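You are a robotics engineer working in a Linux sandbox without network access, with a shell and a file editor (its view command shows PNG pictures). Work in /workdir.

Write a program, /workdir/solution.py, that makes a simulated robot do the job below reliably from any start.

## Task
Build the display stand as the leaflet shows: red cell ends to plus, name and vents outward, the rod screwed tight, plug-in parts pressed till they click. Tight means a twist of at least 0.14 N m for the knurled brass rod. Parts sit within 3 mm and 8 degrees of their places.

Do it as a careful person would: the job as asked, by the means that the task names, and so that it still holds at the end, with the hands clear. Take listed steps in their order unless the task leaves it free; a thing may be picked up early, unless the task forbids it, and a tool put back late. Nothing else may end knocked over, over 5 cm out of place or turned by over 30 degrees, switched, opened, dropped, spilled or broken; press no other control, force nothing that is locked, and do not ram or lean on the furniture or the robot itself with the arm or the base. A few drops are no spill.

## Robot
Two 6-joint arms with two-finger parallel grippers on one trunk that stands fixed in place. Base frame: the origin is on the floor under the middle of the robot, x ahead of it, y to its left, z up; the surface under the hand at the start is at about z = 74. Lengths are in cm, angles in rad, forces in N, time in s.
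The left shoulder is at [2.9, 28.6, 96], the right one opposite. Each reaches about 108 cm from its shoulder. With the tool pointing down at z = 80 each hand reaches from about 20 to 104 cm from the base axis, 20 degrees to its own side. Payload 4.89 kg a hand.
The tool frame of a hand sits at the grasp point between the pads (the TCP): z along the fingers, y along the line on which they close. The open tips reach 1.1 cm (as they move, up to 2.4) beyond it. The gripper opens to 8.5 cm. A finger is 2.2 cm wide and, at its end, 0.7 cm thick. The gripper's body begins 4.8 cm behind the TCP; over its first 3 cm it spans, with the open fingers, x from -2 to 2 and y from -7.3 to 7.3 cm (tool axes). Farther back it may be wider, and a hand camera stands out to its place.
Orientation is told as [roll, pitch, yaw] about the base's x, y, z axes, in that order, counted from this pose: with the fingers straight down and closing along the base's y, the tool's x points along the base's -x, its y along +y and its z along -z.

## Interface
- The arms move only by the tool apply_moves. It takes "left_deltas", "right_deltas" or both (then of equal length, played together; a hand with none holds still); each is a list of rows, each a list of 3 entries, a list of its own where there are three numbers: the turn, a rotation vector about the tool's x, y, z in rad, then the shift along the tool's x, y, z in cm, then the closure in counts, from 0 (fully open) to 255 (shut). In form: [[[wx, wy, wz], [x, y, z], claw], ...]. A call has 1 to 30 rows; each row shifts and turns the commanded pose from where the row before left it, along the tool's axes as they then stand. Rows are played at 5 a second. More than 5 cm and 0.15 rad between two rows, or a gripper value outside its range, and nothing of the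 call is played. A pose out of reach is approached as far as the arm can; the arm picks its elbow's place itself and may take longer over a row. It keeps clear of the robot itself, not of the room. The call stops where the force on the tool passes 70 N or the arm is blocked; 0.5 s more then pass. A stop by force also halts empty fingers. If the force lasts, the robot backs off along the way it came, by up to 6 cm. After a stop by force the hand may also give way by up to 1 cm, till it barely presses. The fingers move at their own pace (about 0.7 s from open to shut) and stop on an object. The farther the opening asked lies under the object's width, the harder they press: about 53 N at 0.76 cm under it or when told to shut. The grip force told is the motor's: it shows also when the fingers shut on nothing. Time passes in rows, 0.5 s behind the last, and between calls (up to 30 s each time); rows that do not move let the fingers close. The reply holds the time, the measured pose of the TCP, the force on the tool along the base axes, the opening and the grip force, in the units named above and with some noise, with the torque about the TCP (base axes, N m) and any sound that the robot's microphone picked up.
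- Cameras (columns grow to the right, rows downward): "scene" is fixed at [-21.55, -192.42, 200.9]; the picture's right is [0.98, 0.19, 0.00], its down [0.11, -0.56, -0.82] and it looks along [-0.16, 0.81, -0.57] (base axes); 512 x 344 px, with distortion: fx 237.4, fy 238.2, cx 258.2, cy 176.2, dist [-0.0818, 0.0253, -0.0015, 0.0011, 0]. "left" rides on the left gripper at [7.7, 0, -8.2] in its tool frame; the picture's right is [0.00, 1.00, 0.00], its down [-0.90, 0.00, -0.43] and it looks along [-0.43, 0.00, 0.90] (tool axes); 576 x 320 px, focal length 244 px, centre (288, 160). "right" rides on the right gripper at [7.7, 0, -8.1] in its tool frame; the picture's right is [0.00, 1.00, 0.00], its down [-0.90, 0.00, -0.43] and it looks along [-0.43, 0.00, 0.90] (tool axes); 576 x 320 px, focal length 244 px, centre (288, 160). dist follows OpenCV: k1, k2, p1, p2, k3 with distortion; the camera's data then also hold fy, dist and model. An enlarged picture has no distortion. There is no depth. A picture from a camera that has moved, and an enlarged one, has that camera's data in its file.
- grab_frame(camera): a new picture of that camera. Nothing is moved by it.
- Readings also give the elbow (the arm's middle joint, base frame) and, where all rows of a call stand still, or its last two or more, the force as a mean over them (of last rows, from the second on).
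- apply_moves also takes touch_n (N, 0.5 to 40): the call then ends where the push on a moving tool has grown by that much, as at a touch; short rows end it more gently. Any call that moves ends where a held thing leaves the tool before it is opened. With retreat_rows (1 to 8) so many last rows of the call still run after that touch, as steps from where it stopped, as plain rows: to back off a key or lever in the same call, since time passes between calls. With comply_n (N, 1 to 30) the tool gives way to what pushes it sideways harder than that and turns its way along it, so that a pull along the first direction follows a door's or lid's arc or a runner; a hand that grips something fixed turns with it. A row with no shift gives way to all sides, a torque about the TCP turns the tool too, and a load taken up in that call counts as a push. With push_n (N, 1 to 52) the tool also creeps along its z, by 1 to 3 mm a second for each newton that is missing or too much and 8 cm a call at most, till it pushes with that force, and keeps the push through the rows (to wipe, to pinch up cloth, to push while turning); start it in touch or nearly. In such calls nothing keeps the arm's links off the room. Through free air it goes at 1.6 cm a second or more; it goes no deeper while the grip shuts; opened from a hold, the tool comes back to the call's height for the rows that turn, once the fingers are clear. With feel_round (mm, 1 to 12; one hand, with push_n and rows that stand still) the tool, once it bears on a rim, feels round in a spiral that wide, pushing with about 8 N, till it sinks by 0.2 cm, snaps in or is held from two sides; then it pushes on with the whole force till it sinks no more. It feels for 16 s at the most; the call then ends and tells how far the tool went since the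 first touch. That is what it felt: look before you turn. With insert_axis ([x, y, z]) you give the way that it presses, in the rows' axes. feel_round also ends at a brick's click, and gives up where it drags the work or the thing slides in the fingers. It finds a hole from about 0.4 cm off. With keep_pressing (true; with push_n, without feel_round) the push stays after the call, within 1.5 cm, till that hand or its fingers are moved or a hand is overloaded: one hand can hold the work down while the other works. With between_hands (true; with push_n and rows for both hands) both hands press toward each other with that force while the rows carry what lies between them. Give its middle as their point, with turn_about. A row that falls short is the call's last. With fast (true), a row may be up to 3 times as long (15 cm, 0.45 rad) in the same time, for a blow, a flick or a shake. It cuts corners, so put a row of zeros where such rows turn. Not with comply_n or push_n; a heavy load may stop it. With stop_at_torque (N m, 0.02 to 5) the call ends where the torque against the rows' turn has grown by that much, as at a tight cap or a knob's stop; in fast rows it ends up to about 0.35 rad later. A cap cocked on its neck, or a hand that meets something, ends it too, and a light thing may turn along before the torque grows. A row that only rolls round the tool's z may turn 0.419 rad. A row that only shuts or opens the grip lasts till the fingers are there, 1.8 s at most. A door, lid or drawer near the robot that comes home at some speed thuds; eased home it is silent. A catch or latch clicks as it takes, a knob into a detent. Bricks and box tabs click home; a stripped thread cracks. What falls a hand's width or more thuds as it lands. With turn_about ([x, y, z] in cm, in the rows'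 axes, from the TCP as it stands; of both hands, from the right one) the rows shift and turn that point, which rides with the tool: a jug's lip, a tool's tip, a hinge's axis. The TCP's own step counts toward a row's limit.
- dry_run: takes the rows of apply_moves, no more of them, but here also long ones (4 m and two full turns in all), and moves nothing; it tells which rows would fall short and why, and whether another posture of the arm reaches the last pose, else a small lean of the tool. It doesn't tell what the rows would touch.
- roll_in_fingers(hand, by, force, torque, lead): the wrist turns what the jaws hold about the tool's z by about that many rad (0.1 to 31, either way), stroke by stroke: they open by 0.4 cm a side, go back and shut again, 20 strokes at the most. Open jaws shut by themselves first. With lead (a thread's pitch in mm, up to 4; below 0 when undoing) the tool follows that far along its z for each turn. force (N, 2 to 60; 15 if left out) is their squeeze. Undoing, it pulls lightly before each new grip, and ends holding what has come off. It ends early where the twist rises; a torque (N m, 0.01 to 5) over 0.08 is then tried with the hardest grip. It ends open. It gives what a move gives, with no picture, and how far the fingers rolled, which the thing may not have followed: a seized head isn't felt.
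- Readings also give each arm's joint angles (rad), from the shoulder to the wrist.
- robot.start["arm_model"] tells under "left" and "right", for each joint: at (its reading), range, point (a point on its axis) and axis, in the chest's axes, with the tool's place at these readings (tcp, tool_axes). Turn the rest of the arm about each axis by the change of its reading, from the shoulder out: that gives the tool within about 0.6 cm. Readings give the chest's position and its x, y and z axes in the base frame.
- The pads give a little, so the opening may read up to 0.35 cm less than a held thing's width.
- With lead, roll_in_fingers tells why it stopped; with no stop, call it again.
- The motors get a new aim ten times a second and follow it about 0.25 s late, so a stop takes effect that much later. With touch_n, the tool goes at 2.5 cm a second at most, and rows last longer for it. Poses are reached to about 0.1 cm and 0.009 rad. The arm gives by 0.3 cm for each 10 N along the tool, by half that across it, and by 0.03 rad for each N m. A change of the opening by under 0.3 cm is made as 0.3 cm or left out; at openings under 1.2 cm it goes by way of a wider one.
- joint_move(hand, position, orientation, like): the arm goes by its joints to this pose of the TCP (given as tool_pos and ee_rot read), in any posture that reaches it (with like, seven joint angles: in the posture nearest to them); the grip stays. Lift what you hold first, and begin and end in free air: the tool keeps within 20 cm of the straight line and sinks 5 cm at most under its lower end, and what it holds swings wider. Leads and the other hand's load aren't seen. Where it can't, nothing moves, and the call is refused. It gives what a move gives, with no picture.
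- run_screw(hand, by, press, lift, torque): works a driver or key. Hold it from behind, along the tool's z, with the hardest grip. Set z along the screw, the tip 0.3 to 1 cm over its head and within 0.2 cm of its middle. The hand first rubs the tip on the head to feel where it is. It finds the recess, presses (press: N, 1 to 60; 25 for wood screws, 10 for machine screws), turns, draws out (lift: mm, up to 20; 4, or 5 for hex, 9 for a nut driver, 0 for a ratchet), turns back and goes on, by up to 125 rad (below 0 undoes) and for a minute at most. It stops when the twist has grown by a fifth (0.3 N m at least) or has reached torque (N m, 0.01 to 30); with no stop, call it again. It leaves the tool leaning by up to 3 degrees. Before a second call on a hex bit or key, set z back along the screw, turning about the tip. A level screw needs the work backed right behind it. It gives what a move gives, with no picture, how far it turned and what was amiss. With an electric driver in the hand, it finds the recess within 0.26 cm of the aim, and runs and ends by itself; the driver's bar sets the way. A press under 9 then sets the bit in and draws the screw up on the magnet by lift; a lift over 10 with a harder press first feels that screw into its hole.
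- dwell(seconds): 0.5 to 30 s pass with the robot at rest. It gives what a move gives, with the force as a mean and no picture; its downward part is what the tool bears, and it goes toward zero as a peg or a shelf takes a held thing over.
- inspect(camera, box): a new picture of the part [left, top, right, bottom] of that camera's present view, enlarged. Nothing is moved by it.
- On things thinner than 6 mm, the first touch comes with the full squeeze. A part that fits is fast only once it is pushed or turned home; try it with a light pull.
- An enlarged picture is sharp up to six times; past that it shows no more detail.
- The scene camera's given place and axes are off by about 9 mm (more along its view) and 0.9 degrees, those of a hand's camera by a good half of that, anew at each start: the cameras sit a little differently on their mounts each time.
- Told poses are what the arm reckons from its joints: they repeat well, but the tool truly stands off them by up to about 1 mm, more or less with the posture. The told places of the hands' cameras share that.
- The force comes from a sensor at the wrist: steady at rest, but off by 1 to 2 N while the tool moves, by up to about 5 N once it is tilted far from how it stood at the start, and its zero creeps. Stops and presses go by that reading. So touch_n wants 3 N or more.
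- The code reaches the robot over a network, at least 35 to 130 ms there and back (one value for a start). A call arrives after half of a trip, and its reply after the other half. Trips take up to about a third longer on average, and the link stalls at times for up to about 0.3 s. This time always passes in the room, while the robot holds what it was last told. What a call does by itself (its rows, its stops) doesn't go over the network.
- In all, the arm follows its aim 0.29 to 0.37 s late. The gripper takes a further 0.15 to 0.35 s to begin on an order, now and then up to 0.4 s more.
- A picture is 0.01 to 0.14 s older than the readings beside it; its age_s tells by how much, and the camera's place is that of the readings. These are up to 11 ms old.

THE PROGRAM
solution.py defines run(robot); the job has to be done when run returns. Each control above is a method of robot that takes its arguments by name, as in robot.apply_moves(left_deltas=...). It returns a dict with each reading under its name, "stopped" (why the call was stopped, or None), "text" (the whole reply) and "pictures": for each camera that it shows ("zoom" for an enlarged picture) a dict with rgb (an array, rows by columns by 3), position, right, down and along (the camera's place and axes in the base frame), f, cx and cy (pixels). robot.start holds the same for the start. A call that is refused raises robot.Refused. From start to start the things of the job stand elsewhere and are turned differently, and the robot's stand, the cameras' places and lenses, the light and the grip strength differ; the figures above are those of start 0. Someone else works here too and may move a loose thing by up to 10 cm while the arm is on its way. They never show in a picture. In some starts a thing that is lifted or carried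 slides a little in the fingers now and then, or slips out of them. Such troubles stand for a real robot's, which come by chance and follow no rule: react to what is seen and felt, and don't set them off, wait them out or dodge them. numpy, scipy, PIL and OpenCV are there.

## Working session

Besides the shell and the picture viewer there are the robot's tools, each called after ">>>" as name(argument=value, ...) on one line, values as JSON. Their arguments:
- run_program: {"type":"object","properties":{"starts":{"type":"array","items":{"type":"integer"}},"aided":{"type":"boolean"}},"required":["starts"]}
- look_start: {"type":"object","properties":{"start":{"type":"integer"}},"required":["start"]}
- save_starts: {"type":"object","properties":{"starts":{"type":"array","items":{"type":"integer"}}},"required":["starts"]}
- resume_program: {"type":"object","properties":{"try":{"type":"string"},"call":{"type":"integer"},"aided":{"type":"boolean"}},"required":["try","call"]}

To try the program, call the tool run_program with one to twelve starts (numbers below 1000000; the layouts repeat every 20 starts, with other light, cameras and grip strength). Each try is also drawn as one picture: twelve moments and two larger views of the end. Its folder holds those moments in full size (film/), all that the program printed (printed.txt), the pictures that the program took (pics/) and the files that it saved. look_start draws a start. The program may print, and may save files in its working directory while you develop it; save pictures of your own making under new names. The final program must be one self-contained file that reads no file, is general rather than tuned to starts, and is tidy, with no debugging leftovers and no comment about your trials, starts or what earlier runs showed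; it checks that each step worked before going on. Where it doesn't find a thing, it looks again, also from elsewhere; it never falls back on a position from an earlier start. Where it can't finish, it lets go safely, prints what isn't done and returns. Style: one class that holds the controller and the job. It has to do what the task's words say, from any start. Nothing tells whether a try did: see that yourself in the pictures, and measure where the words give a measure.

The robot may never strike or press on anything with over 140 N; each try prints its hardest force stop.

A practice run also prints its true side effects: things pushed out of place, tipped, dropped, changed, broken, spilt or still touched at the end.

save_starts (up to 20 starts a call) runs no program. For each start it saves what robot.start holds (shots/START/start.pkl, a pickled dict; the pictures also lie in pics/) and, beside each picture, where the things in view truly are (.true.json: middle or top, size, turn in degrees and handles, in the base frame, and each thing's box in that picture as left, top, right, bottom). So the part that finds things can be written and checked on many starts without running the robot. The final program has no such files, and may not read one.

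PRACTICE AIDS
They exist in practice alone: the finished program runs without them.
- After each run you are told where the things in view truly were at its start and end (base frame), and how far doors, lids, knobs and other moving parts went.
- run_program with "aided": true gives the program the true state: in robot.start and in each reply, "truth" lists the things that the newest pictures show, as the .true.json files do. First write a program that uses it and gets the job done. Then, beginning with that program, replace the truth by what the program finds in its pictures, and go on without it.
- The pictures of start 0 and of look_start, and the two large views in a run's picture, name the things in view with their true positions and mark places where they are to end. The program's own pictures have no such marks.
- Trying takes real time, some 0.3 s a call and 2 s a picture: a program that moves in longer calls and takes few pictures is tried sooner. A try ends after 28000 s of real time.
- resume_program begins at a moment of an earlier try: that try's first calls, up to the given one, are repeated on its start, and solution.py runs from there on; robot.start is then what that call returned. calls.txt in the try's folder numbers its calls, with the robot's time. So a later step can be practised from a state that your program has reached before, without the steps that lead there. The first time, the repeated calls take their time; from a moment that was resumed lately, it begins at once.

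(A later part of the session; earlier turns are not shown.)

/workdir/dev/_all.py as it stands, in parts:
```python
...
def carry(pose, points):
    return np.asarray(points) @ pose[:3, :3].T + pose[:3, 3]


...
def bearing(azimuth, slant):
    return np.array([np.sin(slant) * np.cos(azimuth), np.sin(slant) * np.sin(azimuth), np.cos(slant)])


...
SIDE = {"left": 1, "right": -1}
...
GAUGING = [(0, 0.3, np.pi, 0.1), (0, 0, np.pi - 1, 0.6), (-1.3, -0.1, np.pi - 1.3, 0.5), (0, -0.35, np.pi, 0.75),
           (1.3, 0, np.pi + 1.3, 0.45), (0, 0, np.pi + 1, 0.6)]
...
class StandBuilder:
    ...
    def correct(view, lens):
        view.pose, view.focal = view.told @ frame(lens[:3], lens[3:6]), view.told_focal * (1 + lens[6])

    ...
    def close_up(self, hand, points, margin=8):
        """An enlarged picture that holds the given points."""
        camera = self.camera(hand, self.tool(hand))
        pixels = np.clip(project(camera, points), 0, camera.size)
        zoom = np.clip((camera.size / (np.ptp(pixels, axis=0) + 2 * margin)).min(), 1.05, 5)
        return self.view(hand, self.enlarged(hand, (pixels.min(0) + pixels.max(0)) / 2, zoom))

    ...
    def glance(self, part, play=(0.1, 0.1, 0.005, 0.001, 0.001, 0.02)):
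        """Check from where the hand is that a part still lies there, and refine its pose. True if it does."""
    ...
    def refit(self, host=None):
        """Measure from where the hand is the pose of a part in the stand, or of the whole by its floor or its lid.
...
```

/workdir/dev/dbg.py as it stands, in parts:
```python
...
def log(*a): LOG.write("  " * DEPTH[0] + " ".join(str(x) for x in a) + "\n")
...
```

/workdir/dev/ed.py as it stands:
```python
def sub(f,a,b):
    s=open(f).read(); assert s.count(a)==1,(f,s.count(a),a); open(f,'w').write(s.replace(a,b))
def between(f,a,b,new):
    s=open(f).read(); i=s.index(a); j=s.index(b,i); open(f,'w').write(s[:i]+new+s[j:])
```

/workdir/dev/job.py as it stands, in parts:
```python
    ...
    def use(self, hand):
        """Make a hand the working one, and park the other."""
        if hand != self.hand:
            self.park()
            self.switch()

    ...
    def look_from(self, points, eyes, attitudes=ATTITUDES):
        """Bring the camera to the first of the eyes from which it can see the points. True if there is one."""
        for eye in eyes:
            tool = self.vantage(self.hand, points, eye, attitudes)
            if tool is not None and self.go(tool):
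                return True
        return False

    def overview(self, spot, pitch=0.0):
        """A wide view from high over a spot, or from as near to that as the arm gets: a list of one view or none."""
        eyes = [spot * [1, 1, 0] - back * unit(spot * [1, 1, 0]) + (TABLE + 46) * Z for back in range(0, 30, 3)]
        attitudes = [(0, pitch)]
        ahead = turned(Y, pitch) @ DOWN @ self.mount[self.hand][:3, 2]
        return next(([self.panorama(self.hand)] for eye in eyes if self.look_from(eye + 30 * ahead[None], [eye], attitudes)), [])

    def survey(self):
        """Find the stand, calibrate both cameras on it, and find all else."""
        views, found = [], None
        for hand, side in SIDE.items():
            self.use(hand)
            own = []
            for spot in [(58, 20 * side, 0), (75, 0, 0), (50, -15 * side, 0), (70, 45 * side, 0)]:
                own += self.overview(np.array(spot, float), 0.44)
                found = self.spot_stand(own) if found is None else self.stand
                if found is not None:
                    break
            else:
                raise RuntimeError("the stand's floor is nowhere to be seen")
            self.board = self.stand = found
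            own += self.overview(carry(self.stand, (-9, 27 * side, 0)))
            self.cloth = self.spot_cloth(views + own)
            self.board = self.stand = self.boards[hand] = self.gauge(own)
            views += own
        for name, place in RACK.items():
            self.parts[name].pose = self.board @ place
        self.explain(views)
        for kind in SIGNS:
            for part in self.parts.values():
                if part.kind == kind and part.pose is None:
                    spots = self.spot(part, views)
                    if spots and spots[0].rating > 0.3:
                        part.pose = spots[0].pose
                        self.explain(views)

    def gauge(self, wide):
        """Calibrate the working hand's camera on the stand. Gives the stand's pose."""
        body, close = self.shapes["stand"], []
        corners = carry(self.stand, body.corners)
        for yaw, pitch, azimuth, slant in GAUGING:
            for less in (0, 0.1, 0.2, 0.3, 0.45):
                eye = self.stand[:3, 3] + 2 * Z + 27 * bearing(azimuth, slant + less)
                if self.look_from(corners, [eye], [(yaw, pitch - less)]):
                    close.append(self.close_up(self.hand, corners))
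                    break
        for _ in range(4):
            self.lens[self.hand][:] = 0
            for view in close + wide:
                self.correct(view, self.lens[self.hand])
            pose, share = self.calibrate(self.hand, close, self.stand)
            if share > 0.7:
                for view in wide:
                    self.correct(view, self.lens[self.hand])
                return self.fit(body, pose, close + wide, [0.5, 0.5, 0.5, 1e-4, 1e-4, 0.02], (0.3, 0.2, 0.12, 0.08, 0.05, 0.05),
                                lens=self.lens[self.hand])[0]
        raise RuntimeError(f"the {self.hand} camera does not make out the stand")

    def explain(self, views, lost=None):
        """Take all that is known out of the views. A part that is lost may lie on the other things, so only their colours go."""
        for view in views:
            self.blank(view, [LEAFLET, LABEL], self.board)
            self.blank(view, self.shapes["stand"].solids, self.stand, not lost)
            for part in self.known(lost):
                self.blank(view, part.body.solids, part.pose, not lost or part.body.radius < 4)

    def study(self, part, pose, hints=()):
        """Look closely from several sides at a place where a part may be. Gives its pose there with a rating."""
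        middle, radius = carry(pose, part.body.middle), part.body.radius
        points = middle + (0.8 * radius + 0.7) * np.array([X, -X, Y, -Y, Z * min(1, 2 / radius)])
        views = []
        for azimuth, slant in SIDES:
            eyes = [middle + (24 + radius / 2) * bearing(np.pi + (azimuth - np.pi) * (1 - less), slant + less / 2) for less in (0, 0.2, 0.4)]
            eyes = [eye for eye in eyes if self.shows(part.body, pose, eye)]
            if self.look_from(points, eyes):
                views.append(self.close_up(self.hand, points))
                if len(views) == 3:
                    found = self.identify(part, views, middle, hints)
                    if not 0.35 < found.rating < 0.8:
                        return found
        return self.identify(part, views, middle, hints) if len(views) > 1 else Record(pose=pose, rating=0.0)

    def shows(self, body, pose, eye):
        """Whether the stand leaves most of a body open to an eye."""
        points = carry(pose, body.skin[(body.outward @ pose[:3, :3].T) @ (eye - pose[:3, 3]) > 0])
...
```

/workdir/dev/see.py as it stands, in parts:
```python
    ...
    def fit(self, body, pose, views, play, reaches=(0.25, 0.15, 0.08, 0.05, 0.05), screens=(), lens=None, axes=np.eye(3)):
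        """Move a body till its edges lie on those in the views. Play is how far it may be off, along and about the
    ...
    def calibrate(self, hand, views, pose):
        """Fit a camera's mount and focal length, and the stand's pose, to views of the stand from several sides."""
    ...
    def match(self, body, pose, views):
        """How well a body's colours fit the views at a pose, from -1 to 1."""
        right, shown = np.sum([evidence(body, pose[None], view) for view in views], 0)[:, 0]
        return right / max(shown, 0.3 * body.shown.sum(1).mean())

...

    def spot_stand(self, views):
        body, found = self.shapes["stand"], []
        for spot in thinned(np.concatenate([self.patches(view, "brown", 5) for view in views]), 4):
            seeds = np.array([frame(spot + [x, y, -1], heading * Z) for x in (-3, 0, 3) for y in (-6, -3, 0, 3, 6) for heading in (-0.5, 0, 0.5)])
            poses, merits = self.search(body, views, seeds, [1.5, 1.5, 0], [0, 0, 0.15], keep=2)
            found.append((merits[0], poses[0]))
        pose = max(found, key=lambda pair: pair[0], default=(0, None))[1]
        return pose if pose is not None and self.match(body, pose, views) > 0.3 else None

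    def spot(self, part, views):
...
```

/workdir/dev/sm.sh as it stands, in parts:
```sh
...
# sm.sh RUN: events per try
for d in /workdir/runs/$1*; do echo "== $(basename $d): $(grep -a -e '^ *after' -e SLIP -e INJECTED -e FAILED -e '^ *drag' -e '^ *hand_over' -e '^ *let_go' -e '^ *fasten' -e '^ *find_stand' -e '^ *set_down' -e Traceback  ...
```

```bash
cd /workdir/dev && python3 - <<'E'
from ed import *
sub('see.py','''    def spot_stand(self, views):
        body''','''    def spot_stand(self, views):
        """Place the stand and its board roughly, by their colours in some views. True if they show it."""
        body''')
sub('see.py','[0, 0, 0.15], keep=2)','[0, 0, 0.15], keep=8)')
sub('see.py','''        return pose if pose is not None and self.match(body, pose, views) > 0.3 else None
''','''        if pose is None or self.match(body, pose, views) < 0.3:
            return False
        self.board = self.stand = pose
        return True
''')
between('job.py','        views, found = [], None\n','            self.cloth =','''        views = []
        for hand, side in SIDE.items():
            self.use(hand)
            own = []
            for spot in [(58, 20 * side, 0), (75, 0, 0), (50, -15 * side, 0), (70, 45 * side, 0)]:
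                own += self.overview(np.array(spot, float), 0.44)
                if self.boards or own and self.spot_stand(own):
                    break
            else:
                raise RuntimeError("the stand's floor is nowhere to be seen")
            own += self.overview(carry(self.stand, (-9, 27 * side, 0)))
            if not self.boards:
                self.spot_stand(own)
''')
between('job.py','    def gauge','    def explain','''    def gauging_views(self):
        corners, views = carry(self.stand, self.shapes["stand"].corners), []
        for yaw, pitch, azimuth, slant in GAUGING:
            for less in (0, 0.1, 0.2, 0.3, 0.45):
                eye = self.stand[:3, 3] + 2 * Z + 27 * bearing(azimuth, slant + less)
                if self.look_from(corners, [eye], [(yaw, pitch - less)]):
                    views.append(self.close_up(self.hand, corners))
                    break
        return views

    def gauge(self, wide):
        """Calibrate the working hand's camera on the stand. Gives the stand's pose."""
        lens, close = self.lens[self.hand], []
        for attempt in range(6):
            lens[:] = 0
            close = close if attempt % 3 else self.gauging_views()
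            for view in close + wide:
                self.correct(view, lens)
            self.spot_stand(close + wide)
            pose, share = self.calibrate(self.hand, close, self.stand)
            if share > 0.7 - 0.03 * attempt:
                for view in wide:
                    self.correct(view, lens)
                play, reaches = [0.5, 0.5, 0.5, 1e-4, 1e-4, 0.02], (0.3, 0.2, 0.12, 0.08, 0.05, 0.05)
                return self.fit(self.shapes["stand"], pose, close + wide, play, reaches, lens=lens)[0]
        raise RuntimeError(f"the {self.hand} camera does not make out the stand")

''')
E
grep -h calibrate /workdir/runs/019*/log.txt /workdir/runs/020*/log.txt | sed 's/.*>,\(0.[0-9][0-9]\).*/\1/' | sort | tr '\n' ' '; echo
z(){ echo "=== $1"; sed -n "/$2/,/$3/p" /workdir/runs/020_start$1/log.txt | grep -v -e "fit.identify" -e "study" -e creep| sed 's/^ *//; s/ height None//; s/fast False//; s/ apply / /; s/share //; s/match //; s/moved //' | cut -c1-${5:-140} | head -${4:-20}; }; z 37 "SLIP right" FAILED; z 46 "SLIP head" FAILED;  z 39 "SLIP relay" FAILED 14; z 39 "SLIP flange" FAILED 16
```

```text
0.16 0.17 0.18 0.18 0.78 0.80 0.82 0.83 0.83 0.84 0.84 0.84 0.84 0.84 0.84 0.85 0.85 0.85 0.85 0.85 0.85 0.85 0.86 0.86 0.86 0.87 0.87 0.87 0.87 0.87 0.87 0.87 0.88 0.88 0.88 0.88 0.88 0.88 0.88 0.89 0.89 0.89 0.89 0.89 0.89 0.89 0.89 0.89 0.90 0.91 
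=== 37
SLIP right panel [5.2 .7 10.1]
-> 0.38 <[66.75 -6.06 80.19] 12> 64s
-> 0.12 <[81.3 28.99 74.06] 29> 17s
-> 0.08 <[51.77 32.76 74.2] 89> 25s
-> 0.04 <[42.61 -1.12 73.98] 0> 16s
#455 t833 l n7  p[21.76 19.4 90.34] f[0.1, 0.1, 0.4] w0.0 left hand out of reach, approached as far as the arm can: row 6 (row 6: the arm wo
#456 t834 l n3  p[21.81 19.35 90.36] f[0.0, -0.2, 0.4] w0.0 left hand out of reach, approached as far as the arm can: row 1 (row 1: the arm 
#457 t835 l n3  p[21.81 19.35 90.36] f[0.0, -0.5, 0.4] w0.0 left hand out of reach, approached as far as the arm can: row 1 (row 1: the arm 
-> 0.03 <[31.07 17.54 73.94] 2> 45s
-> 0.08 <[22.69 -69.4 73.97] 90> 39s
-> 0.32 <[22.49 -68.62 74.16] 84> 22s
FAILED right panel the right panel is nowhere to be seen
=== 46
SLIP head [-. -. 22.5]
-> -0.04 <[72.39 4.14 86.34] 180> 10s
FAILED head the head is nowhere to be seen
=== 39
SLIP relay [8.8 30.5 8.]
-> -0.20 <[83.39 17.68 74.94] 6> 12s
-> 0.85 <[88.63 21. 74.89] 0> 251s
found relay <[88.63 21. 74.89] 0> true[.07 -. .01] tilt0
plan relay -> None 4s
drag relay @264
fit[glance] relay #267 0.42 -0.09 [-.003 .037 -.] [. -. .006]
fit[glance] relay #270 0.14 -0.37 [-.01 -.052 -.] [. -. .001]
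after relay  true[.07 -.04 .01] tilt0
-> 0.79 <[88.63 21. 74.86] 0> 283s
found relay <[88.63 21. 74.86] 0> true[.07 . .04] tilt0
plan relay -> None 4s
drag relay @287
fit[glance] relay #290 0.45 -0.09 [.005 .003 -.] [. -. .008]
=== 39
SLIP flange [. -. 10.2]
-> 0.97 <[76.99 -13.01 83.08] 180> 8s
found flange <[76.99 -13.01 83.08] 180> true[.01 .01 .08] tilt0
plan flange -> step right rest w3.4 take<[76.15 -12.19 84.61] 150> give<[59.93 -11.16 76.85] 120> 248s
grip flange @1020
fit[glance] flange #1023 0.77 0.77 [-.068 .066 -.004] [. . .001]
fit[glance] flange #1026 0.61 0.72 [-.017 .058 -.003] [. -. .001]
weigh flange #1029 0.49 0.79 [-.01 -.03 -.1] [. . -.] true[.16 -.11 .16] tilt0
set_down <[60.69 -12.49 75.68] 90> @1029
weigh flange #1031 0.47 0.89 [.05 -.05 -.14] [. . -.] true[-.17 .15 -.01] tilt90
#1033 t2413 r n11 touc3 p[59.82 -11.07 76.94] f[4.5, 1.7, 4.2] w3.32 stopped in row 9: TOUCH
after flange  true[-.19 .12 3.83] tilt90
-> 1.26 <[61.13 -13.26 75.73] 90> 11s
found flange <[61.13 -13.26 75.73] 90> true[.04 -.03 -.03] tilt90
plan flange -> step right rest w3.4 take<[60.89 -12.83 77.75] 180> give<[61.03 -12.97 77.69] 180> 355s
grip flange @1041
```

```bash
cd /workdir/dev && cat > z.sh <<'E'
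#!/bin/bash
# z.sh RUN FROM TO [lines] [width]
echo "=== $1"; sed -n "/$2/,/$3/p" /workdir/runs/$1/log.txt | grep -v -e "fit.identify" -e "study" -e creep -e "^ *-> [-01]" -e "^ *grip" -e "^ *insert" | sed 's/^ *//; s/ height None//; s/fast False//; s/ apply / /; s/share //; s/match //; s/moved //; s/long panel/LP/; s/end panel/EP/; s/ panel/P/; s/fit.glance./gl/; s/fit.refit./rf/; s/plan .* -> step/plan/; s/ \[[-. 0-9]*\]$//; s/settle \(x.\) .* p\[/settle \1 p[/' | cut -c1-${5:-130} | head -${4:-20}
E
chmod +x z.sh; ./z.sh 020_start49 "SLIP name" "install vent" 34; ./z.sh 020_start48 "SLIP vent" "find_stand" 14; grep -B7 -A3 "force" /workdir/runs/020_start40/log.txt | grep -v -e "roll_" -e "^ *{" | grep -B7 -A2 -e "70 N" -e "passe" | cut -c1-230 | head -20
```

```text
=== 020_start49
SLIP nameP
marks 0.56 y
found nameP <[73.47 -8.82 78.4] 16> true[-.62 .69 -.12] tilt6
plan left seat w0.6 take<[72.27 -11.59 83.43] 164> give<[72.31 -11.2 80.74] 180> 
gl LP #323 0.95 0.38 [-.048 -.011 .]
gl LP #326 0.93 0.13 [-.002 -.002 .]
-> False 32s
after nameP  true[-.57 .7 -.12] tilt6
marks 0.72 y
found nameP <[72.35 -7.92 78.27] 2> height 2.374 true[-.08 -.04 -.07] tilt6
plan left seat w0.6 take<[72.27 -11.21 83.2] 176> give<[72.31 -11.33 80.73] 175> 
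gl LP #338 0.96 0.29 [-.005 .034 .]
gl LP #341 0.88 0.15 [-.02 -.068 .001]
weigh LP #344 0.78 0.09 [. -. .01] [-. . .] true[-.03 -.05 -.04] tilt7
weigh LP #346 0.76 0.08 [-.03 -.02 .01] [-. . -.] true[-.06 -.01 -.05] tilt5
rf stand #347 0.22 0.03 [-.091 .128 -.001]
find_stand @347
#348 t677 l n15  p[67.91 -7.58 111.94] f[0.7, -1.9, -0.2] w0.6 heard: thud
fit[find_stand] stand #349 0.22 -0.27 [-.173 -.048 .]
fit[find_stand] stand #349 0.45 0.15 [.005 -.094 -.]
fit[find_stand] stand #349 0.45 0.16 [-.095 -.127 -.]
fit[find_stand] stand #349 0.69 0.17 [-.049 .359 -.]
fit[find_stand] stand #349 0.69 0.17 [-.043 .405 -.]
fit[find_stand] stand #349 0.69 0.17 [-.081 .391 -.]
fit[find_stand] stand #349 0.69 0.17 [-.04 .39 -.]
fit[find_stand] stand #349 0.69 0.17 [-.046 .403 -.]
fit[find_stand] stand #349 0.68 0.16 [-.007 -.467 -.]
fit[find_stand] stand #349 0.23 -0.50 [.041 -.121 -.]
fit[find_stand] stand #349 0.22 -0.36 [-.052 -.094 -.]
weigh LP #354 0.81 0.09 [-.02 -. -.01] [-. . -.] true[.06 -.06 -.15] tilt5
rf stand #355 0.88 0.35 [-.085 -.026 .002]
settle x5 p[71.42 -9.62 85.73]
#361 t697 l n30 push6 comp1 p[71.45 -9.58 82.83] f[0.3, -2.2, 1.0] w0.6 
#362 t702 l n22 push6 comp1 p[71.38 -9.7 81.69] f[0.4, -3.1, 3.3] w0.6 
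=== 020_start48
SLIP ventP
marks 0.15 y
found ventP <[77.52 -3.12 75.88] 9> true[-.37 .12 .05] tilt0
plan left seat w0.6 take<[76.76 .3 80.66] 170> give<[76.85 .31 80.64] 175> 
gl LP #312 0.98 0.46 [.015 -.002 .]
gl LP #315 0.94 0.26 [-.027 .056 .]
weigh LP #318 0.71 0.10 [.01 -.02 .02] [. -. -.] true[.03 .09 -.14] tilt8
weigh LP #321 0.56 0.13 [.03 -.02 .03] [-. -. .] true[-.04 .15 -.37] tilt6
rf stand #322 0.32 0.14 [.016 .03 -.003]
find_stand @322
  grip rod @576
    fit[glance] rod #579 share 0.77 match 0.89 moved [-.029 .009 .] [-. -. .003]
    fit[glance] rod #582 share 0.73 match 0.90 moved [.015 .03 .] [-. -. .002]
  weigh rod #585 0.44 0.34 moved [-.11 .03 -.75] [-. .1 -.] true[.09 -.01 -3.04] tilt1
  insert rod @585
    weigh rod #587 0.41 0.44 moved [-.22 . -.61] [. .1 .] true[-.46 -.07 -2.46] tilt9
    fit[refit] stand #588 share 0.67 match -0.77 moved [.01 -.004 .006] [-. -. .]
    #591 t1032 apply r n4  p[71.83 -2.85 95.39] f[-1.2, -0.8, 3.6] w0.6 stops so far: 1, the hardest at 84 N | stopped in row 3: the force on the tool passed its limit at 84 N (the readings are from after the stop)
    #592 t1034 apply r n4  p[71.86 -2.94 95.37] f[-1.9, -0.3, 33.7] w0.6 stops so far: 1, the hardest at 84 N
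    #593 t1035 apply r n4  p[71.82 -2.96 95.36] f[-1.2, 0.0, 61.6] w0.6 stops so far: 1, the hardest at 84 N
```

```bash
cd /workdir/dev && ./z.sh 020_start47 "SLIP vent" "install left" 120 | grep -v -e "^gl" -e "^weigh" -e "^rf" -e settle | cut -c1-120 | head -60
```

```text
=== 020_start47
SLIP ventP
marks 2.6 y
found ventP <[60.89 8. 76.98] 62> true[. -.01 .09] tilt119
plan left offer w4.4 take<[58.58 14.39 81.36] 149> give<[55.5 1.46 94.46] 135> 8s
hand_over ventP @397
plan right seat w0.6 take<[44.74 -1.87 95.2] 135> give<[61.84 10.29 80.75] 180> 
-> step right seat w0.6 take<[44.74 -1.87 95.2] 135> give<[61.84 10.29 80.75] 180> 46s
#416 t823 r n30 push6 comp1 p[61.83 9.95 84.49] f[1.7, -1.2, 3.5] w0.59 
#417 t829 r n29 push6 comp1 p[61.9 9.63 83.74] f[0.6, -3.1, 4.1] w0.59 
#418 t835 r n24 push6 comp1 p[61.87 9.46 83.57] f[-0.3, -2.9, 6.4] w0.59 
#419 t840 r n23 push6 comp1 p[61.81 9.34 83.54] f[2.8, 0.7, 6.7] w0.59 
#420 t857 r n8 push9 feel1.5 p[61.79 9.33 83.52] f[4.3, -3.9, 7.5] w0.59 went: [-0.02, -0.01, -0.02]
#421 t862 r n23 push7 comp1 p[61.8 9.31 83.51] f[-0.1, -0.5, 6.2] w0.59 
#422 t875 r n8 push9 feel2.0 p[61.85 9.39 83.5] f[-0.4, -0.4, 0.9] w0.59 went: [0.05, 0.08, 0.0] | stopped in row 8: it 
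#423 t880 r n23 push8 comp1 p[61.84 9.37 83.5] f[1.0, -0.4, 8.3] w0.59 
#424 t891 r n8 push9 feel2.5 p[61.78 9.32 83.47] f[1.0, -0.7, -0.6] w0.59 went: [-0.06, -0.06, -0.03] | stopped in row 8
after ventP  true[-.06 -.15 6.18] tilt180
marks 0.31 y
found ventP <[61.94 7.91 77.74] 17> true[-.11 -.18 .35] tilt166
plan right seat w0.6 take<[61.81 9.8 83.36] 168> give<[61.87 10.45 80.75] 175> 
#451 t945 r n30 push6 comp1 p[61.81 10.44 82.82] f[0.5, 1.0, 2.1] w0.59 
#452 t950 r n22 push6 comp1 p[61.77 10.56 81.94] f[-0.7, 2.8, 3.8] w0.59 
#453 t954 r n15 push6 comp1 p[61.79 10.61 81.78] f[0.4, 2.0, 6.8] w0.59 
#454 t957 r n14 push6 comp1 p[61.82 10.65 81.74] f[-0.6, -1.1, 6.9] w0.59 
#455 t961 r n14 push7 comp1 p[61.87 10.64 81.76] f[-0.3, 1.2, 6.2] w0.59 
#456 t964 r n14 push8 comp1 p[61.84 10.63 81.76] f[-0.1, 1.4, 6.8] w0.59 
after ventP height 1.838  true[-.11 .04 6.65] tilt177
marks 0.19 y
found ventP <[61.91 6.33 77.76] 11> true[-.1 .03 .38] tilt166
plan right seat w0.6 take<[61.84 10.52 81.85] 169> give<[61.85 10.36 80.75] 180> 
#482 t1016 r n30 push6 comp1 p[61.83 10.27 83.6] f[2.0, 0.6, 3.1] w0.59 
#483 t1022 r n27 push6 comp1 p[61.81 10.4 82.75] f[1.5, 1.9, 3.7] w0.59 
#484 t1027 r n21 push6 comp1 p[61.82 10.5 82.13] f[0.0, 1.5, 4.6] w0.59 
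#485 t1031 r n17 push6 comp1 p[61.84 10.5 81.85] f[-0.3, 0.7, 4.9] w0.59 
#486 t1035 r n15 push6 comp1 p[61.85 10.5 81.85] f[0.2, -1.8, 4.8] w0.59 
#487 t1052 r n8 push9 feel1.5 p[61.82 10.43 81.76] f[-2.5, 5.1, 7.2] w0.64 went: [-0.01, -0.08, -0.06]
#488 t1055 r n14 push7 comp1 p[61.79 10.42 81.77] f[0.4, 1.6, 7.7] w0.64 
#489 t1059 r n14 push8 comp1 p[61.79 10.41 81.77] f[0.7, 0.8, 7.3] w0.64 
after ventP height 1.591  true[.12 .06 6.8] tilt177
marks 0.19 y
found ventP <[62.29 6.18 78.13] 16> true[-.23 .29 .05] tilt166
plan right seat w0.6 take<[61.73 10.55 81.99] 164> give<[61.87 10.35 80.75] 180> 
#512 t1106 r n30 push6 comp1 p[62.17 10.02 84.46] f[1.1, -1.2, 3.3] w0.59 
#513 t1112 r n30 push6 comp1 p[62.15 9.92 84.3] f[0.6, -0.6, 5.7] w0.59 
#514 t1119 r n29 push6 comp1 p[62.15 9.85 84.17] f[1.0, -0.5, 4.9] w0.59 
#515 t1125 r n28 push6 comp1 p[62.18 9.79 84.09] f[0.7, -0.7, 5.1] w0.59 
#516 t1142 r n8 push9 feel1.5 p[62.19 9.75 83.78] f[0.3, -0.8, 8.5] w0.64 went: [0.0, -0.02, -0.3]
#517 t1148 r n25 push7 comp1 p[62.22 9.75 83.76] f[0.9, -0.6, 5.5] w0.64 
#518 t1165 r n8 push9 feel2.0 p[62.16 10.04 83.51] f[3.7, -4.6, 7.1] w0.59 went: [-0.04, 0.25, -0.27]
#519 t1170 r n23 push8 comp1 p[62.28 10. 83.5] f[3.0, -1.6, 6.6] w0.59 
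#520 t1187 r n8 push9 feel2.5 p[62.37 10.13 83.47] f[-0.9, -6.6, 7.6] w0.59 went: [0.08, 0.13, -0.03]
after ventP  true[-.38 -.47 6.62] tilt180
marks 0.24 y
found ventP <[62.14 8.44 78.19] 15> true[-.02 -.08 -.02] tilt165
plan right seat w0.6 take<[62.07 10.52 83.74] 170> give<[62.09 10.35 80.75] 175> 
#546 t1233 r n30 push6 comp1 p[62. 10.46 85.07] f[-0.3, -1.5, 5.6] w0.59 
#547 t1240 r n30 push6 comp1 p[61.97 10.49 85.06] f[0.0, -0.5, 7.5] w0.59 
#548 t1246 r n8 push9 feel1.5 p[61.97 10.33 81.94] f[0.9, -0.2, 0.2] w0.59 went: [0.02, -0.16, -3.09] | stopped in row 8
#549 t1250 r n16 push7 comp1 p[61.97 10.31 81.94] f[0.7, 1.5, 6.0] w0.59 
```

```bash
cd /workdir/dev; ls; wc -l geo.py models.py ctrl.py see.py plan.py job.py dbg.py mk.py; cat mk.py; cat dbg.py
```

```text
_all.py
a.out
b.out
bak
bak5
bak6
cal.pkl
cam0.pkl
cloth.pkl
collect.py
ctrl.py
dbg.py
ed.py
exp1.py
exp2.py
faces.py
geo.py
har.py
job.py
lg.sh
mk.py
models.py
mont.py
off.py
plan.py
poses.pkl
see.py
sh.py
sl.py
sm.sh
st1.py
t1.py
t10.py
t11.py
t12.py
t13.py
t14.py
t15.py
t16.py
t17.py
t18.py
t19.py
t2.py
t20.py
t21.py
t22.py
t23.py
t24.py
t3.py
t4.py
t5.py
t6.py
t7.out
t7.py
t8.py
t9.py
tones.pkl
vw.py
z.sh
   296 geo.py
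   211 models.py
   202 ctrl.py
   273 see.py
   195 plan.py
   537 job.py
   193 dbg.py
    11 mk.py
  1918 total
# build solution.py:  mk.py final | mk.py [stop=PART] [from=RUN:PART] [extra=file]
import sys,base64,pickle,glob
src=''.join(open('/workdir/dev/'+f).read() for f in ['geo.py','models.py','ctrl.py','see.py','plan.py','job.py'])
if sys.argv[1:]!=['final']:
    a=dict(x.split('=') for x in sys.argv[1:]); state=None
    if 'from' in a:
        run,part=a['from'].split(':'); d=glob.glob(f'/workdir/runs/{run}*')[0]; raw=open(f'{d}/ck_{part}.pkl','rb').read()
        state=base64.b64encode(raw).decode(); print('try',d.split('/')[-1],'call',pickle.loads(raw)['count'])
    src+=open('/workdir/dev/dbg.py').read()+f"\nSTOP={a.get('stop','').replace('_',' ')!r}\nSTATE={state!r}\nFAULT={ {k.split(':')[0].replace('_',' '):float(k.split(':')[1]) for k in a.get('fault','').split(',') if k}!r}\nSEED={a.get('seed',0)}\n"
    if 'extra' in a: src+=open('/workdir/dev/'+a['extra']).read()
compile(src,'s','exec'); open('/workdir/solution.py','w').write(src)


# ================= development hooks =================
import pickle, time, base64, traceback, functools
np.set_printoptions(precision=3, suppress=True, linewidth=200, formatter={"float": lambda v: f"{v:.3f}".rstrip("0").replace("0.", ".", int(abs(v) < 1))})
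LOG = open("log.txt", "w", buffering=1)
DEPTH = [0]
def log(*a): LOG.write("  " * DEPTH[0] + " ".join(str(x) for x in a) + "\n")
def brief(x):
    if isinstance(x, np.ndarray) and x.shape == (4, 4): return f"<{x[:3, 3].round(2)} {np.degrees(np.arccos(np.clip(x[2, 2], -1, 1))):.0f}>"
    if isinstance(x, Record):
        if hasattr(x, "name"): return x.name
        if hasattr(x, "rating"): return f"{x.rating:.2f} {brief(getattr(x, 'pose', None))}"
        if hasattr(x, "take"): return f"step {x.hand} {x.purpose} w{x.width} take{brief(x.take)} give{brief(x.give)}"
        return "R"
    if isinstance(x, np.ndarray): return str(x) if x.size < 8 else "A"
    if isinstance(x, (list, tuple)): return "(" + ",".join(brief(y) for y in x[:3]) + ")"
    if isinstance(x, float): return f"{x:.3f}"
    return str(x)
class Spy:
    def __init__(self, robot, count): self.r, self.count, self.start, self.Refused = robot, count, robot.start, robot.Refused
    def __getattr__(self, name):
        def call(**k):
            r = getattr(self.r, name)(**k); self.count += 1
            self.truth = r.get("truth") or None if name == "inspect" else self.__dict__.get("truth")
            if name in ("inspect", "grab_frame"): return r
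            h = k.get("hand") or ("left" if "left_deltas" in k else "right")
            opts = {a: (brief(np.array(v)) if isinstance(v, list) else v) for a, v in k.items() if "deltas" not in a and a != "hand"}
            extra = [l for l in r["text"].split("\n") if l and not l.startswith(("left_", "right_", "chest", "time", "truth", "head pan")) and "joints allow" not in l]
            extra = [l.split("; the commanded")[0].replace("the force on the tool changed by as much as was asked", "TOUCH").replace(f" ({h} hand)", "").replace(f"the {h} tool went since the first touch", "went") for l in extra]
            opts.pop("insert_axis", 0)
            if name == "roll_in_fingers": log({a: v for a, v in r.items() if not a.startswith(("left", "chest", "text", "pictures")) and "joint" not in a})
            if (opts and list(opts) != ["touch_n"]) or extra or VERBOSE:
                log(f"#{self.count} t{r['time']:.0f} {name[:5]} {h[0]} n{len(k.get(h + '_deltas', []))} {" ".join(a[:4] + str(v) for a, v in opts.items())} p{np.array(r[h + '_tool_pos'])} f{r[h + '_force']} w{r[h + '_width']}", " | ".join(extra)[:400])
            return r
        return call
VERBOSE = False
def hook(name, quiet=False):
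    f = getattr(StandBuilder, name)
    @functools.wraps(f)
    def g(self, *a, **k):
        if not quiet: log(name, *[brief(x) for x in a[:1]], f"@{self.robot.count}")
        DEPTH[0] += not quiet; t = time.time()
        try: r = f(self, *a, **k)
        finally: DEPTH[0] -= not quiet
        if (r is not None and r is not True) or quiet: log(" " if not quiet else name, *([brief(x) for x in a] if quiet else []), "->", brief(r), f"{time.time() - t:.0f}s" if time.time() - t > 3 else "")
        return r
    setattr(StandBuilder, name, g)
FITS = []
def crop(view, body, pose, size=240):
    p = project(view, carry(pose, body.corners)); p = np.clip(p, 0, view.rgb.shape[1::-1]); m = (p.min(0) + p.max(0)) / 2; h = max(np.ptp(p, axis=0).max() * .6, 10); sc = size / 2 / h
    M = np.float32([[sc, 0, size / 2 - m[0] * sc + .5 * sc - .5], [0, sc, size / 2 - m[1] * sc + .5 * sc - .5]])
    im = cv2.warpAffine(view.rgb, M, (size, size), flags=cv2.INTER_CUBIC)
    idx = outline(body, pose, view, [(gripper(round(view.width, 1))[:6], view.tool)])
    if len(idx):
        for u, v in (project(view, carry(pose, body.points[idx])) - m) * sc + size / 2 - .5: cv2.circle(im, (int(u * 16), int(v * 16)), 8, (0, 255, 255), -1, cv2.LINE_AA, 4)
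    return np.ascontiguousarray(im[::-1, ::-1])
def packed(self, v):
    return dict(hand=v.hand, told=v.told, told_focal=v.told_focal, width=v.width, centre=v.centre, tool=v.tool, pose=v.pose, focal=v.focal, grain=v.grain, level=v.level,
                png=cv2.imencode(".png", np.uint8(np.clip(v.image + .5, 0, 255)))[1], tones=cv2.imencode(".png", (v.tones + 1).astype("<i4").view(np.uint8).reshape(*v.tones.shape, 4))[1])
def install_hooks():
    S = StandBuilder
    ov, of, oi = S.view, S.fit, S.install
    def view(self, hand, shot):
        v = ov(self, hand, shot); v.rgb = shot["rgb"]; v.call = self.robot.count; return v
    def fit(self, body, pose, views, *a, **k):
        r = of(self, body, pose, views, *a, **k)
        import sys
        who = sys._getframe(1).f_code.co_name
        if who not in ("rated", "calibrate", "<genexpr>", "weigh_up"):
            kind = [n for n, b in self.shapes.items() if b is body][0]
            v = views[-1]
            log(f"fit[{who}] {kind} #{v.call} share {r[1]:.2f} match {self.match(body, r[0], views):.2f} moved {carry(r[0], body.middle) - carry(pose, body.middle)} {rotvec(r[0] @ inverse(pose))}")
            if len(views) == 1 and v.rgb.shape == v.image.shape: cv2.imwrite(f"fit_{v.call:04d}_{kind.replace(' ', '')}_{who.strip('<>')}.jpg", crop(v, body, r[0], 320)[..., ::-1])
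        return r
    def save(self, tag):
        state = {k: v for k, v in self.__dict__.items() if k not in ("robot", "shapes", "parts", "shots", "reply", "heights", "loads")}
        state["parts"] = {n: {k: v for k, v in p.__dict__.items() if k != "body"} for n, p in self.parts.items()}
        state["shots"] = {h: {**{k: self.shots[h][k] for k in ("f", "cx", "cy")}, "shape": self.shots[h]["rgb"].shape} for h in HANDS}
        state["reply"] = {k: v for k, v in self.reply.items() if k not in ("pictures", "truth", "arm_model")}
        state["count"] = self.robot.count
        pickle.dump(state, open(f"ck_{tag.replace(' ', '_')}.pkl", "wb"))
    def install(self, part):
        if part.seated or part.name in self.__dict__.setdefault("skipped", []): return
        if part.name == STOP: raise RuntimeError("stop asked")
        if not FAULT: return oi(self, part)
        try: oi(self, part)
        except RuntimeError as e:
            log("FAILED", part.name, e); print("FAILED", part.name, e); self.skipped.append(part.name)
            if part.name in ("dimmer", "lid", "rod", "flange"): raise
            if self.held: self.let_go()
    S.view, S.fit, S.install = view, fit, install
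    osv = S.survey
    S.survey = lambda self: None if self.boards else osv(self)
    op, ol = S.play, S.lift
    def lift(self, part):
        rng = self.__dict__.setdefault("dice", np.random.default_rng(int(1000 * self.arms["left"].tool[:3, 3].sum()) + SEED))
        done = self.__dict__.setdefault("dropped", [])
        odds = FAULT.get(part.kind, FAULT.get("all", 0)) * (part.name not in done)
        self.fuse = int(rng.integers(3, 34)) if rng.random() < odds else None
        ol(self, part)
    def play(self, hand, poses, **o):
        fuse = self.__dict__.get("fuse")
        if fuse is None or not self.held or o: return op(self, hand, poses, **o)
        if fuse >= len(poses):
            self.fuse -= len(poses); return op(self, hand, poses, **o)
        self.fuse = None; held = self.held; self.dropped.append(held.part.name)
        path = [self.aim[hand]] + poses[max(0, fuse - 24) * 0:fuse + 3]
        if len(path) > 28: op(self, hand, path[1:-25]); path = [self.aim[hand]] + path[-25:]
        steps = [inverse(a) @ b for a, b in zip(path, path[1:])]
        wide = int(max(0, 255 * (1 - (held.width + 0.7) / OPEN)))
        rows = [[rotvec(s).tolist(), s[:3, 3].tolist(), wide if i >= len(steps) - 3 else self.claw[hand]] for i, s in enumerate(steps)]
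        self.reply = self.robot.apply_moves(**{hand + "_deltas": rows + [[[0, 0, 0], [0, 0, 0], wide]] * 2}); self.aim[hand] = path[-1]
        log("INJECTED", held.part.name, "at", carry(inverse(self.stand) @ self.aim[hand] @ held.grip, held.part.body.middle).round(1))
        return op(self, hand, [self.aim[hand]])
    S.play, S.lift = play, lift
    oid, osp = S.identify, S.spot
    def dump(self, tag, part, views, args, r):
        if self.__dict__.get("lost") != part.name and not (tag == "id" and part.kind == "long panel"): return
        save(self, "tmp"); st = pickle.load(open("ck_tmp.pkl", "rb"))
        vs = [packed(self, v) for v in views]
        pickle.dump(dict(state=st, part=part.name, views=vs, args=args, result=r, truth=self.robot.__dict__.get("truth")), open(f"case_{self.robot.count:04d}_{tag}_{part.kind.replace(' ', '')}.pkl", "wb"))
    def identify(self, part, views, *a):
        r = oid(self, part, views, *a); dump(self, "id", part, views, a, r)
        if part.kind == "long panel": log("marks", round(self.marks_seen(part, r.pose, views), 2), "y", r.pose[:3, 1].round(2))
        return r
    def spot(self, part, views):
        r = osp(self, part, views); dump(self, "spot", part, views, (), r[:5]); return r
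    S.identify, S.spot = identify, spot
    for n in HOOKED:
        if hasattr(S, n): hook(n)
    for n in ("plan", "calibrate"): hook(n, True)
    oc = S.creep
    def creep(self, goal, stride, force, *a, **k):
        r = oc(self, goal, stride, force, *a, **k)
        if self.held: log(f"creep {stride} {force} off {(self.tool(self.hand) - goal)[:3, 3].round(2)} rot {rotvec(self.tool(self.hand) @ inverse(goal))} z {self.tool(self.hand)[2, 3]:.2f} f{self.reply[self.hand + '_force']}")
        return r
    S.creep = creep
    ost = S.settle
    def settle(self, tool):
        n = self.robot.count; ost(self, tool); self.robot.ref = tool
        log(f"settle x{self.robot.count - n} off {(self.tool(self.hand) - tool)[:3, 3].round(2)} rot {rotvec(self.tool(self.hand) @ inverse(tool))} p{tool[:3, 3].round(2)}")
    S.settle = settle
    ow, ocu, ofind, oadv = S.weigh_up, S.close_up, S.find, S.advance
    def close_up(self, *a, **k):
        self.robot.last = ocu(self, *a, **k); return self.robot.last
    def true_off(self, part, pose):
        t = self.robot.__dict__.get("truth") or []
        if isinstance(t, dict): t = [x for v in t.values() for x in (v if isinstance(v, list) else [])]
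        key = {"front cell": "cell", "back cell": "cell", "dimmer": "dimmer board", "left panel": "end panel", "right panel": "end panel", "rod": "brass rod"}.get(part.name, part.name)
        m = carry(pose, part.body.middle); c = [x for x in t if key in x["name"] and "centre" in x]
        if not c: return ""
        x = min(c, key=lambda x: np.linalg.norm(x["centre"] - m)); return f"true{(x['centre'] - m).round(2)} tilt{x.get('tilt')}"
    def weigh_up(self):
        g = self.held.grip; ow(self); v = self.robot.last; p = self.held.part; pose = v.tool @ self.held.grip
        share = of(self, p.body, pose, [v], [1e-3] * 6, (0.04,))[1]
        log(f"weigh {p.kind} #{v.call} {share:.2f} {self.match(p.body, pose, [v]):.2f} moved {(carry(pose, p.body.middle) - carry(v.tool @ g, p.body.middle)).round(2)} {rotvec(self.held.grip @ inverse(g)).round(2)}", true_off(self, p, pose))
        pickle.dump(dict(part=p.name, grip=g, result=self.held.grip, width=self.held.width, tool=self.tool(self.hand), hand=self.hand, true=true_off(self, p, pose), truth=self.robot.__dict__.get("truth"), view=packed(self, v)), open(f"weigh_{v.call:04d}.pkl", "wb"))
        cv2.imwrite(f"fit_{v.call:04d}_{p.kind.replace(' ', '')}_weigh.jpg", crop(v, p.body, pose, 320)[..., ::-1])
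    def find(self, part):
        ofind(self, part); log("found", part.name, brief(part.pose), "height", brief(self.height_in_seat(part)), true_off(self, part, part.pose))
    def advance(self, part):
        save(self, f"{part.name}_{self.robot.count}")
        try: oadv(self, part)
        except InterruptedError as e: self.lost = part.name; log("SLIP", part.name, carry(inverse(self.stand) @ part.pose, part.body.middle).round(1)); raise
        log("after", part.name, "height", brief(self.height_in_seat(part)), "fast", part.fast, true_off(self, part, part.pose))
    S.weigh_up, S.close_up, S.find, S.advance = weigh_up, close_up, find, advance
    orr = S.route
    def route(self, hand, goal):
        r = orr(self, hand, goal)
        if not r: log("NO ROUTE", brief(self.aim[hand]), brief(goal))
        return r
    S.route = route
HOOKED = "survey install study grip set_down insert fasten screw let_go hand_over find_stand drag".split()
def restore(robot, state):
    b = StandBuilder.__new__(StandBuilder)
    b.__dict__.update(state); b.robot = robot
    b.shapes = {"stand": stand_shape(), **part_shapes()}
    b.parts = {n: Record(**p, body=b.shapes[p["kind"]]) for n, p in state["parts"].items()}
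    b.shots = {h: {**s, "rgb": np.zeros(s["shape"], np.uint8)} for h, s in state["shots"].items()}
    b.loads = {h: None for h in HANDS}; b.heights = None
    return b
def run(robot):
    install_hooks(); t = time.time()
    try:
        if STATE:
            state = pickle.loads(base64.b64decode(STATE)); b = restore(Spy(robot, state["count"]), state)
        else: b = StandBuilder(Spy(robot, 0))
        b.work()
        log("END")
    except Exception:
        log(traceback.format_exc()); print(traceback.format_exc()[-600:])
    print(f"real {time.time() - t:.0f}s")
```

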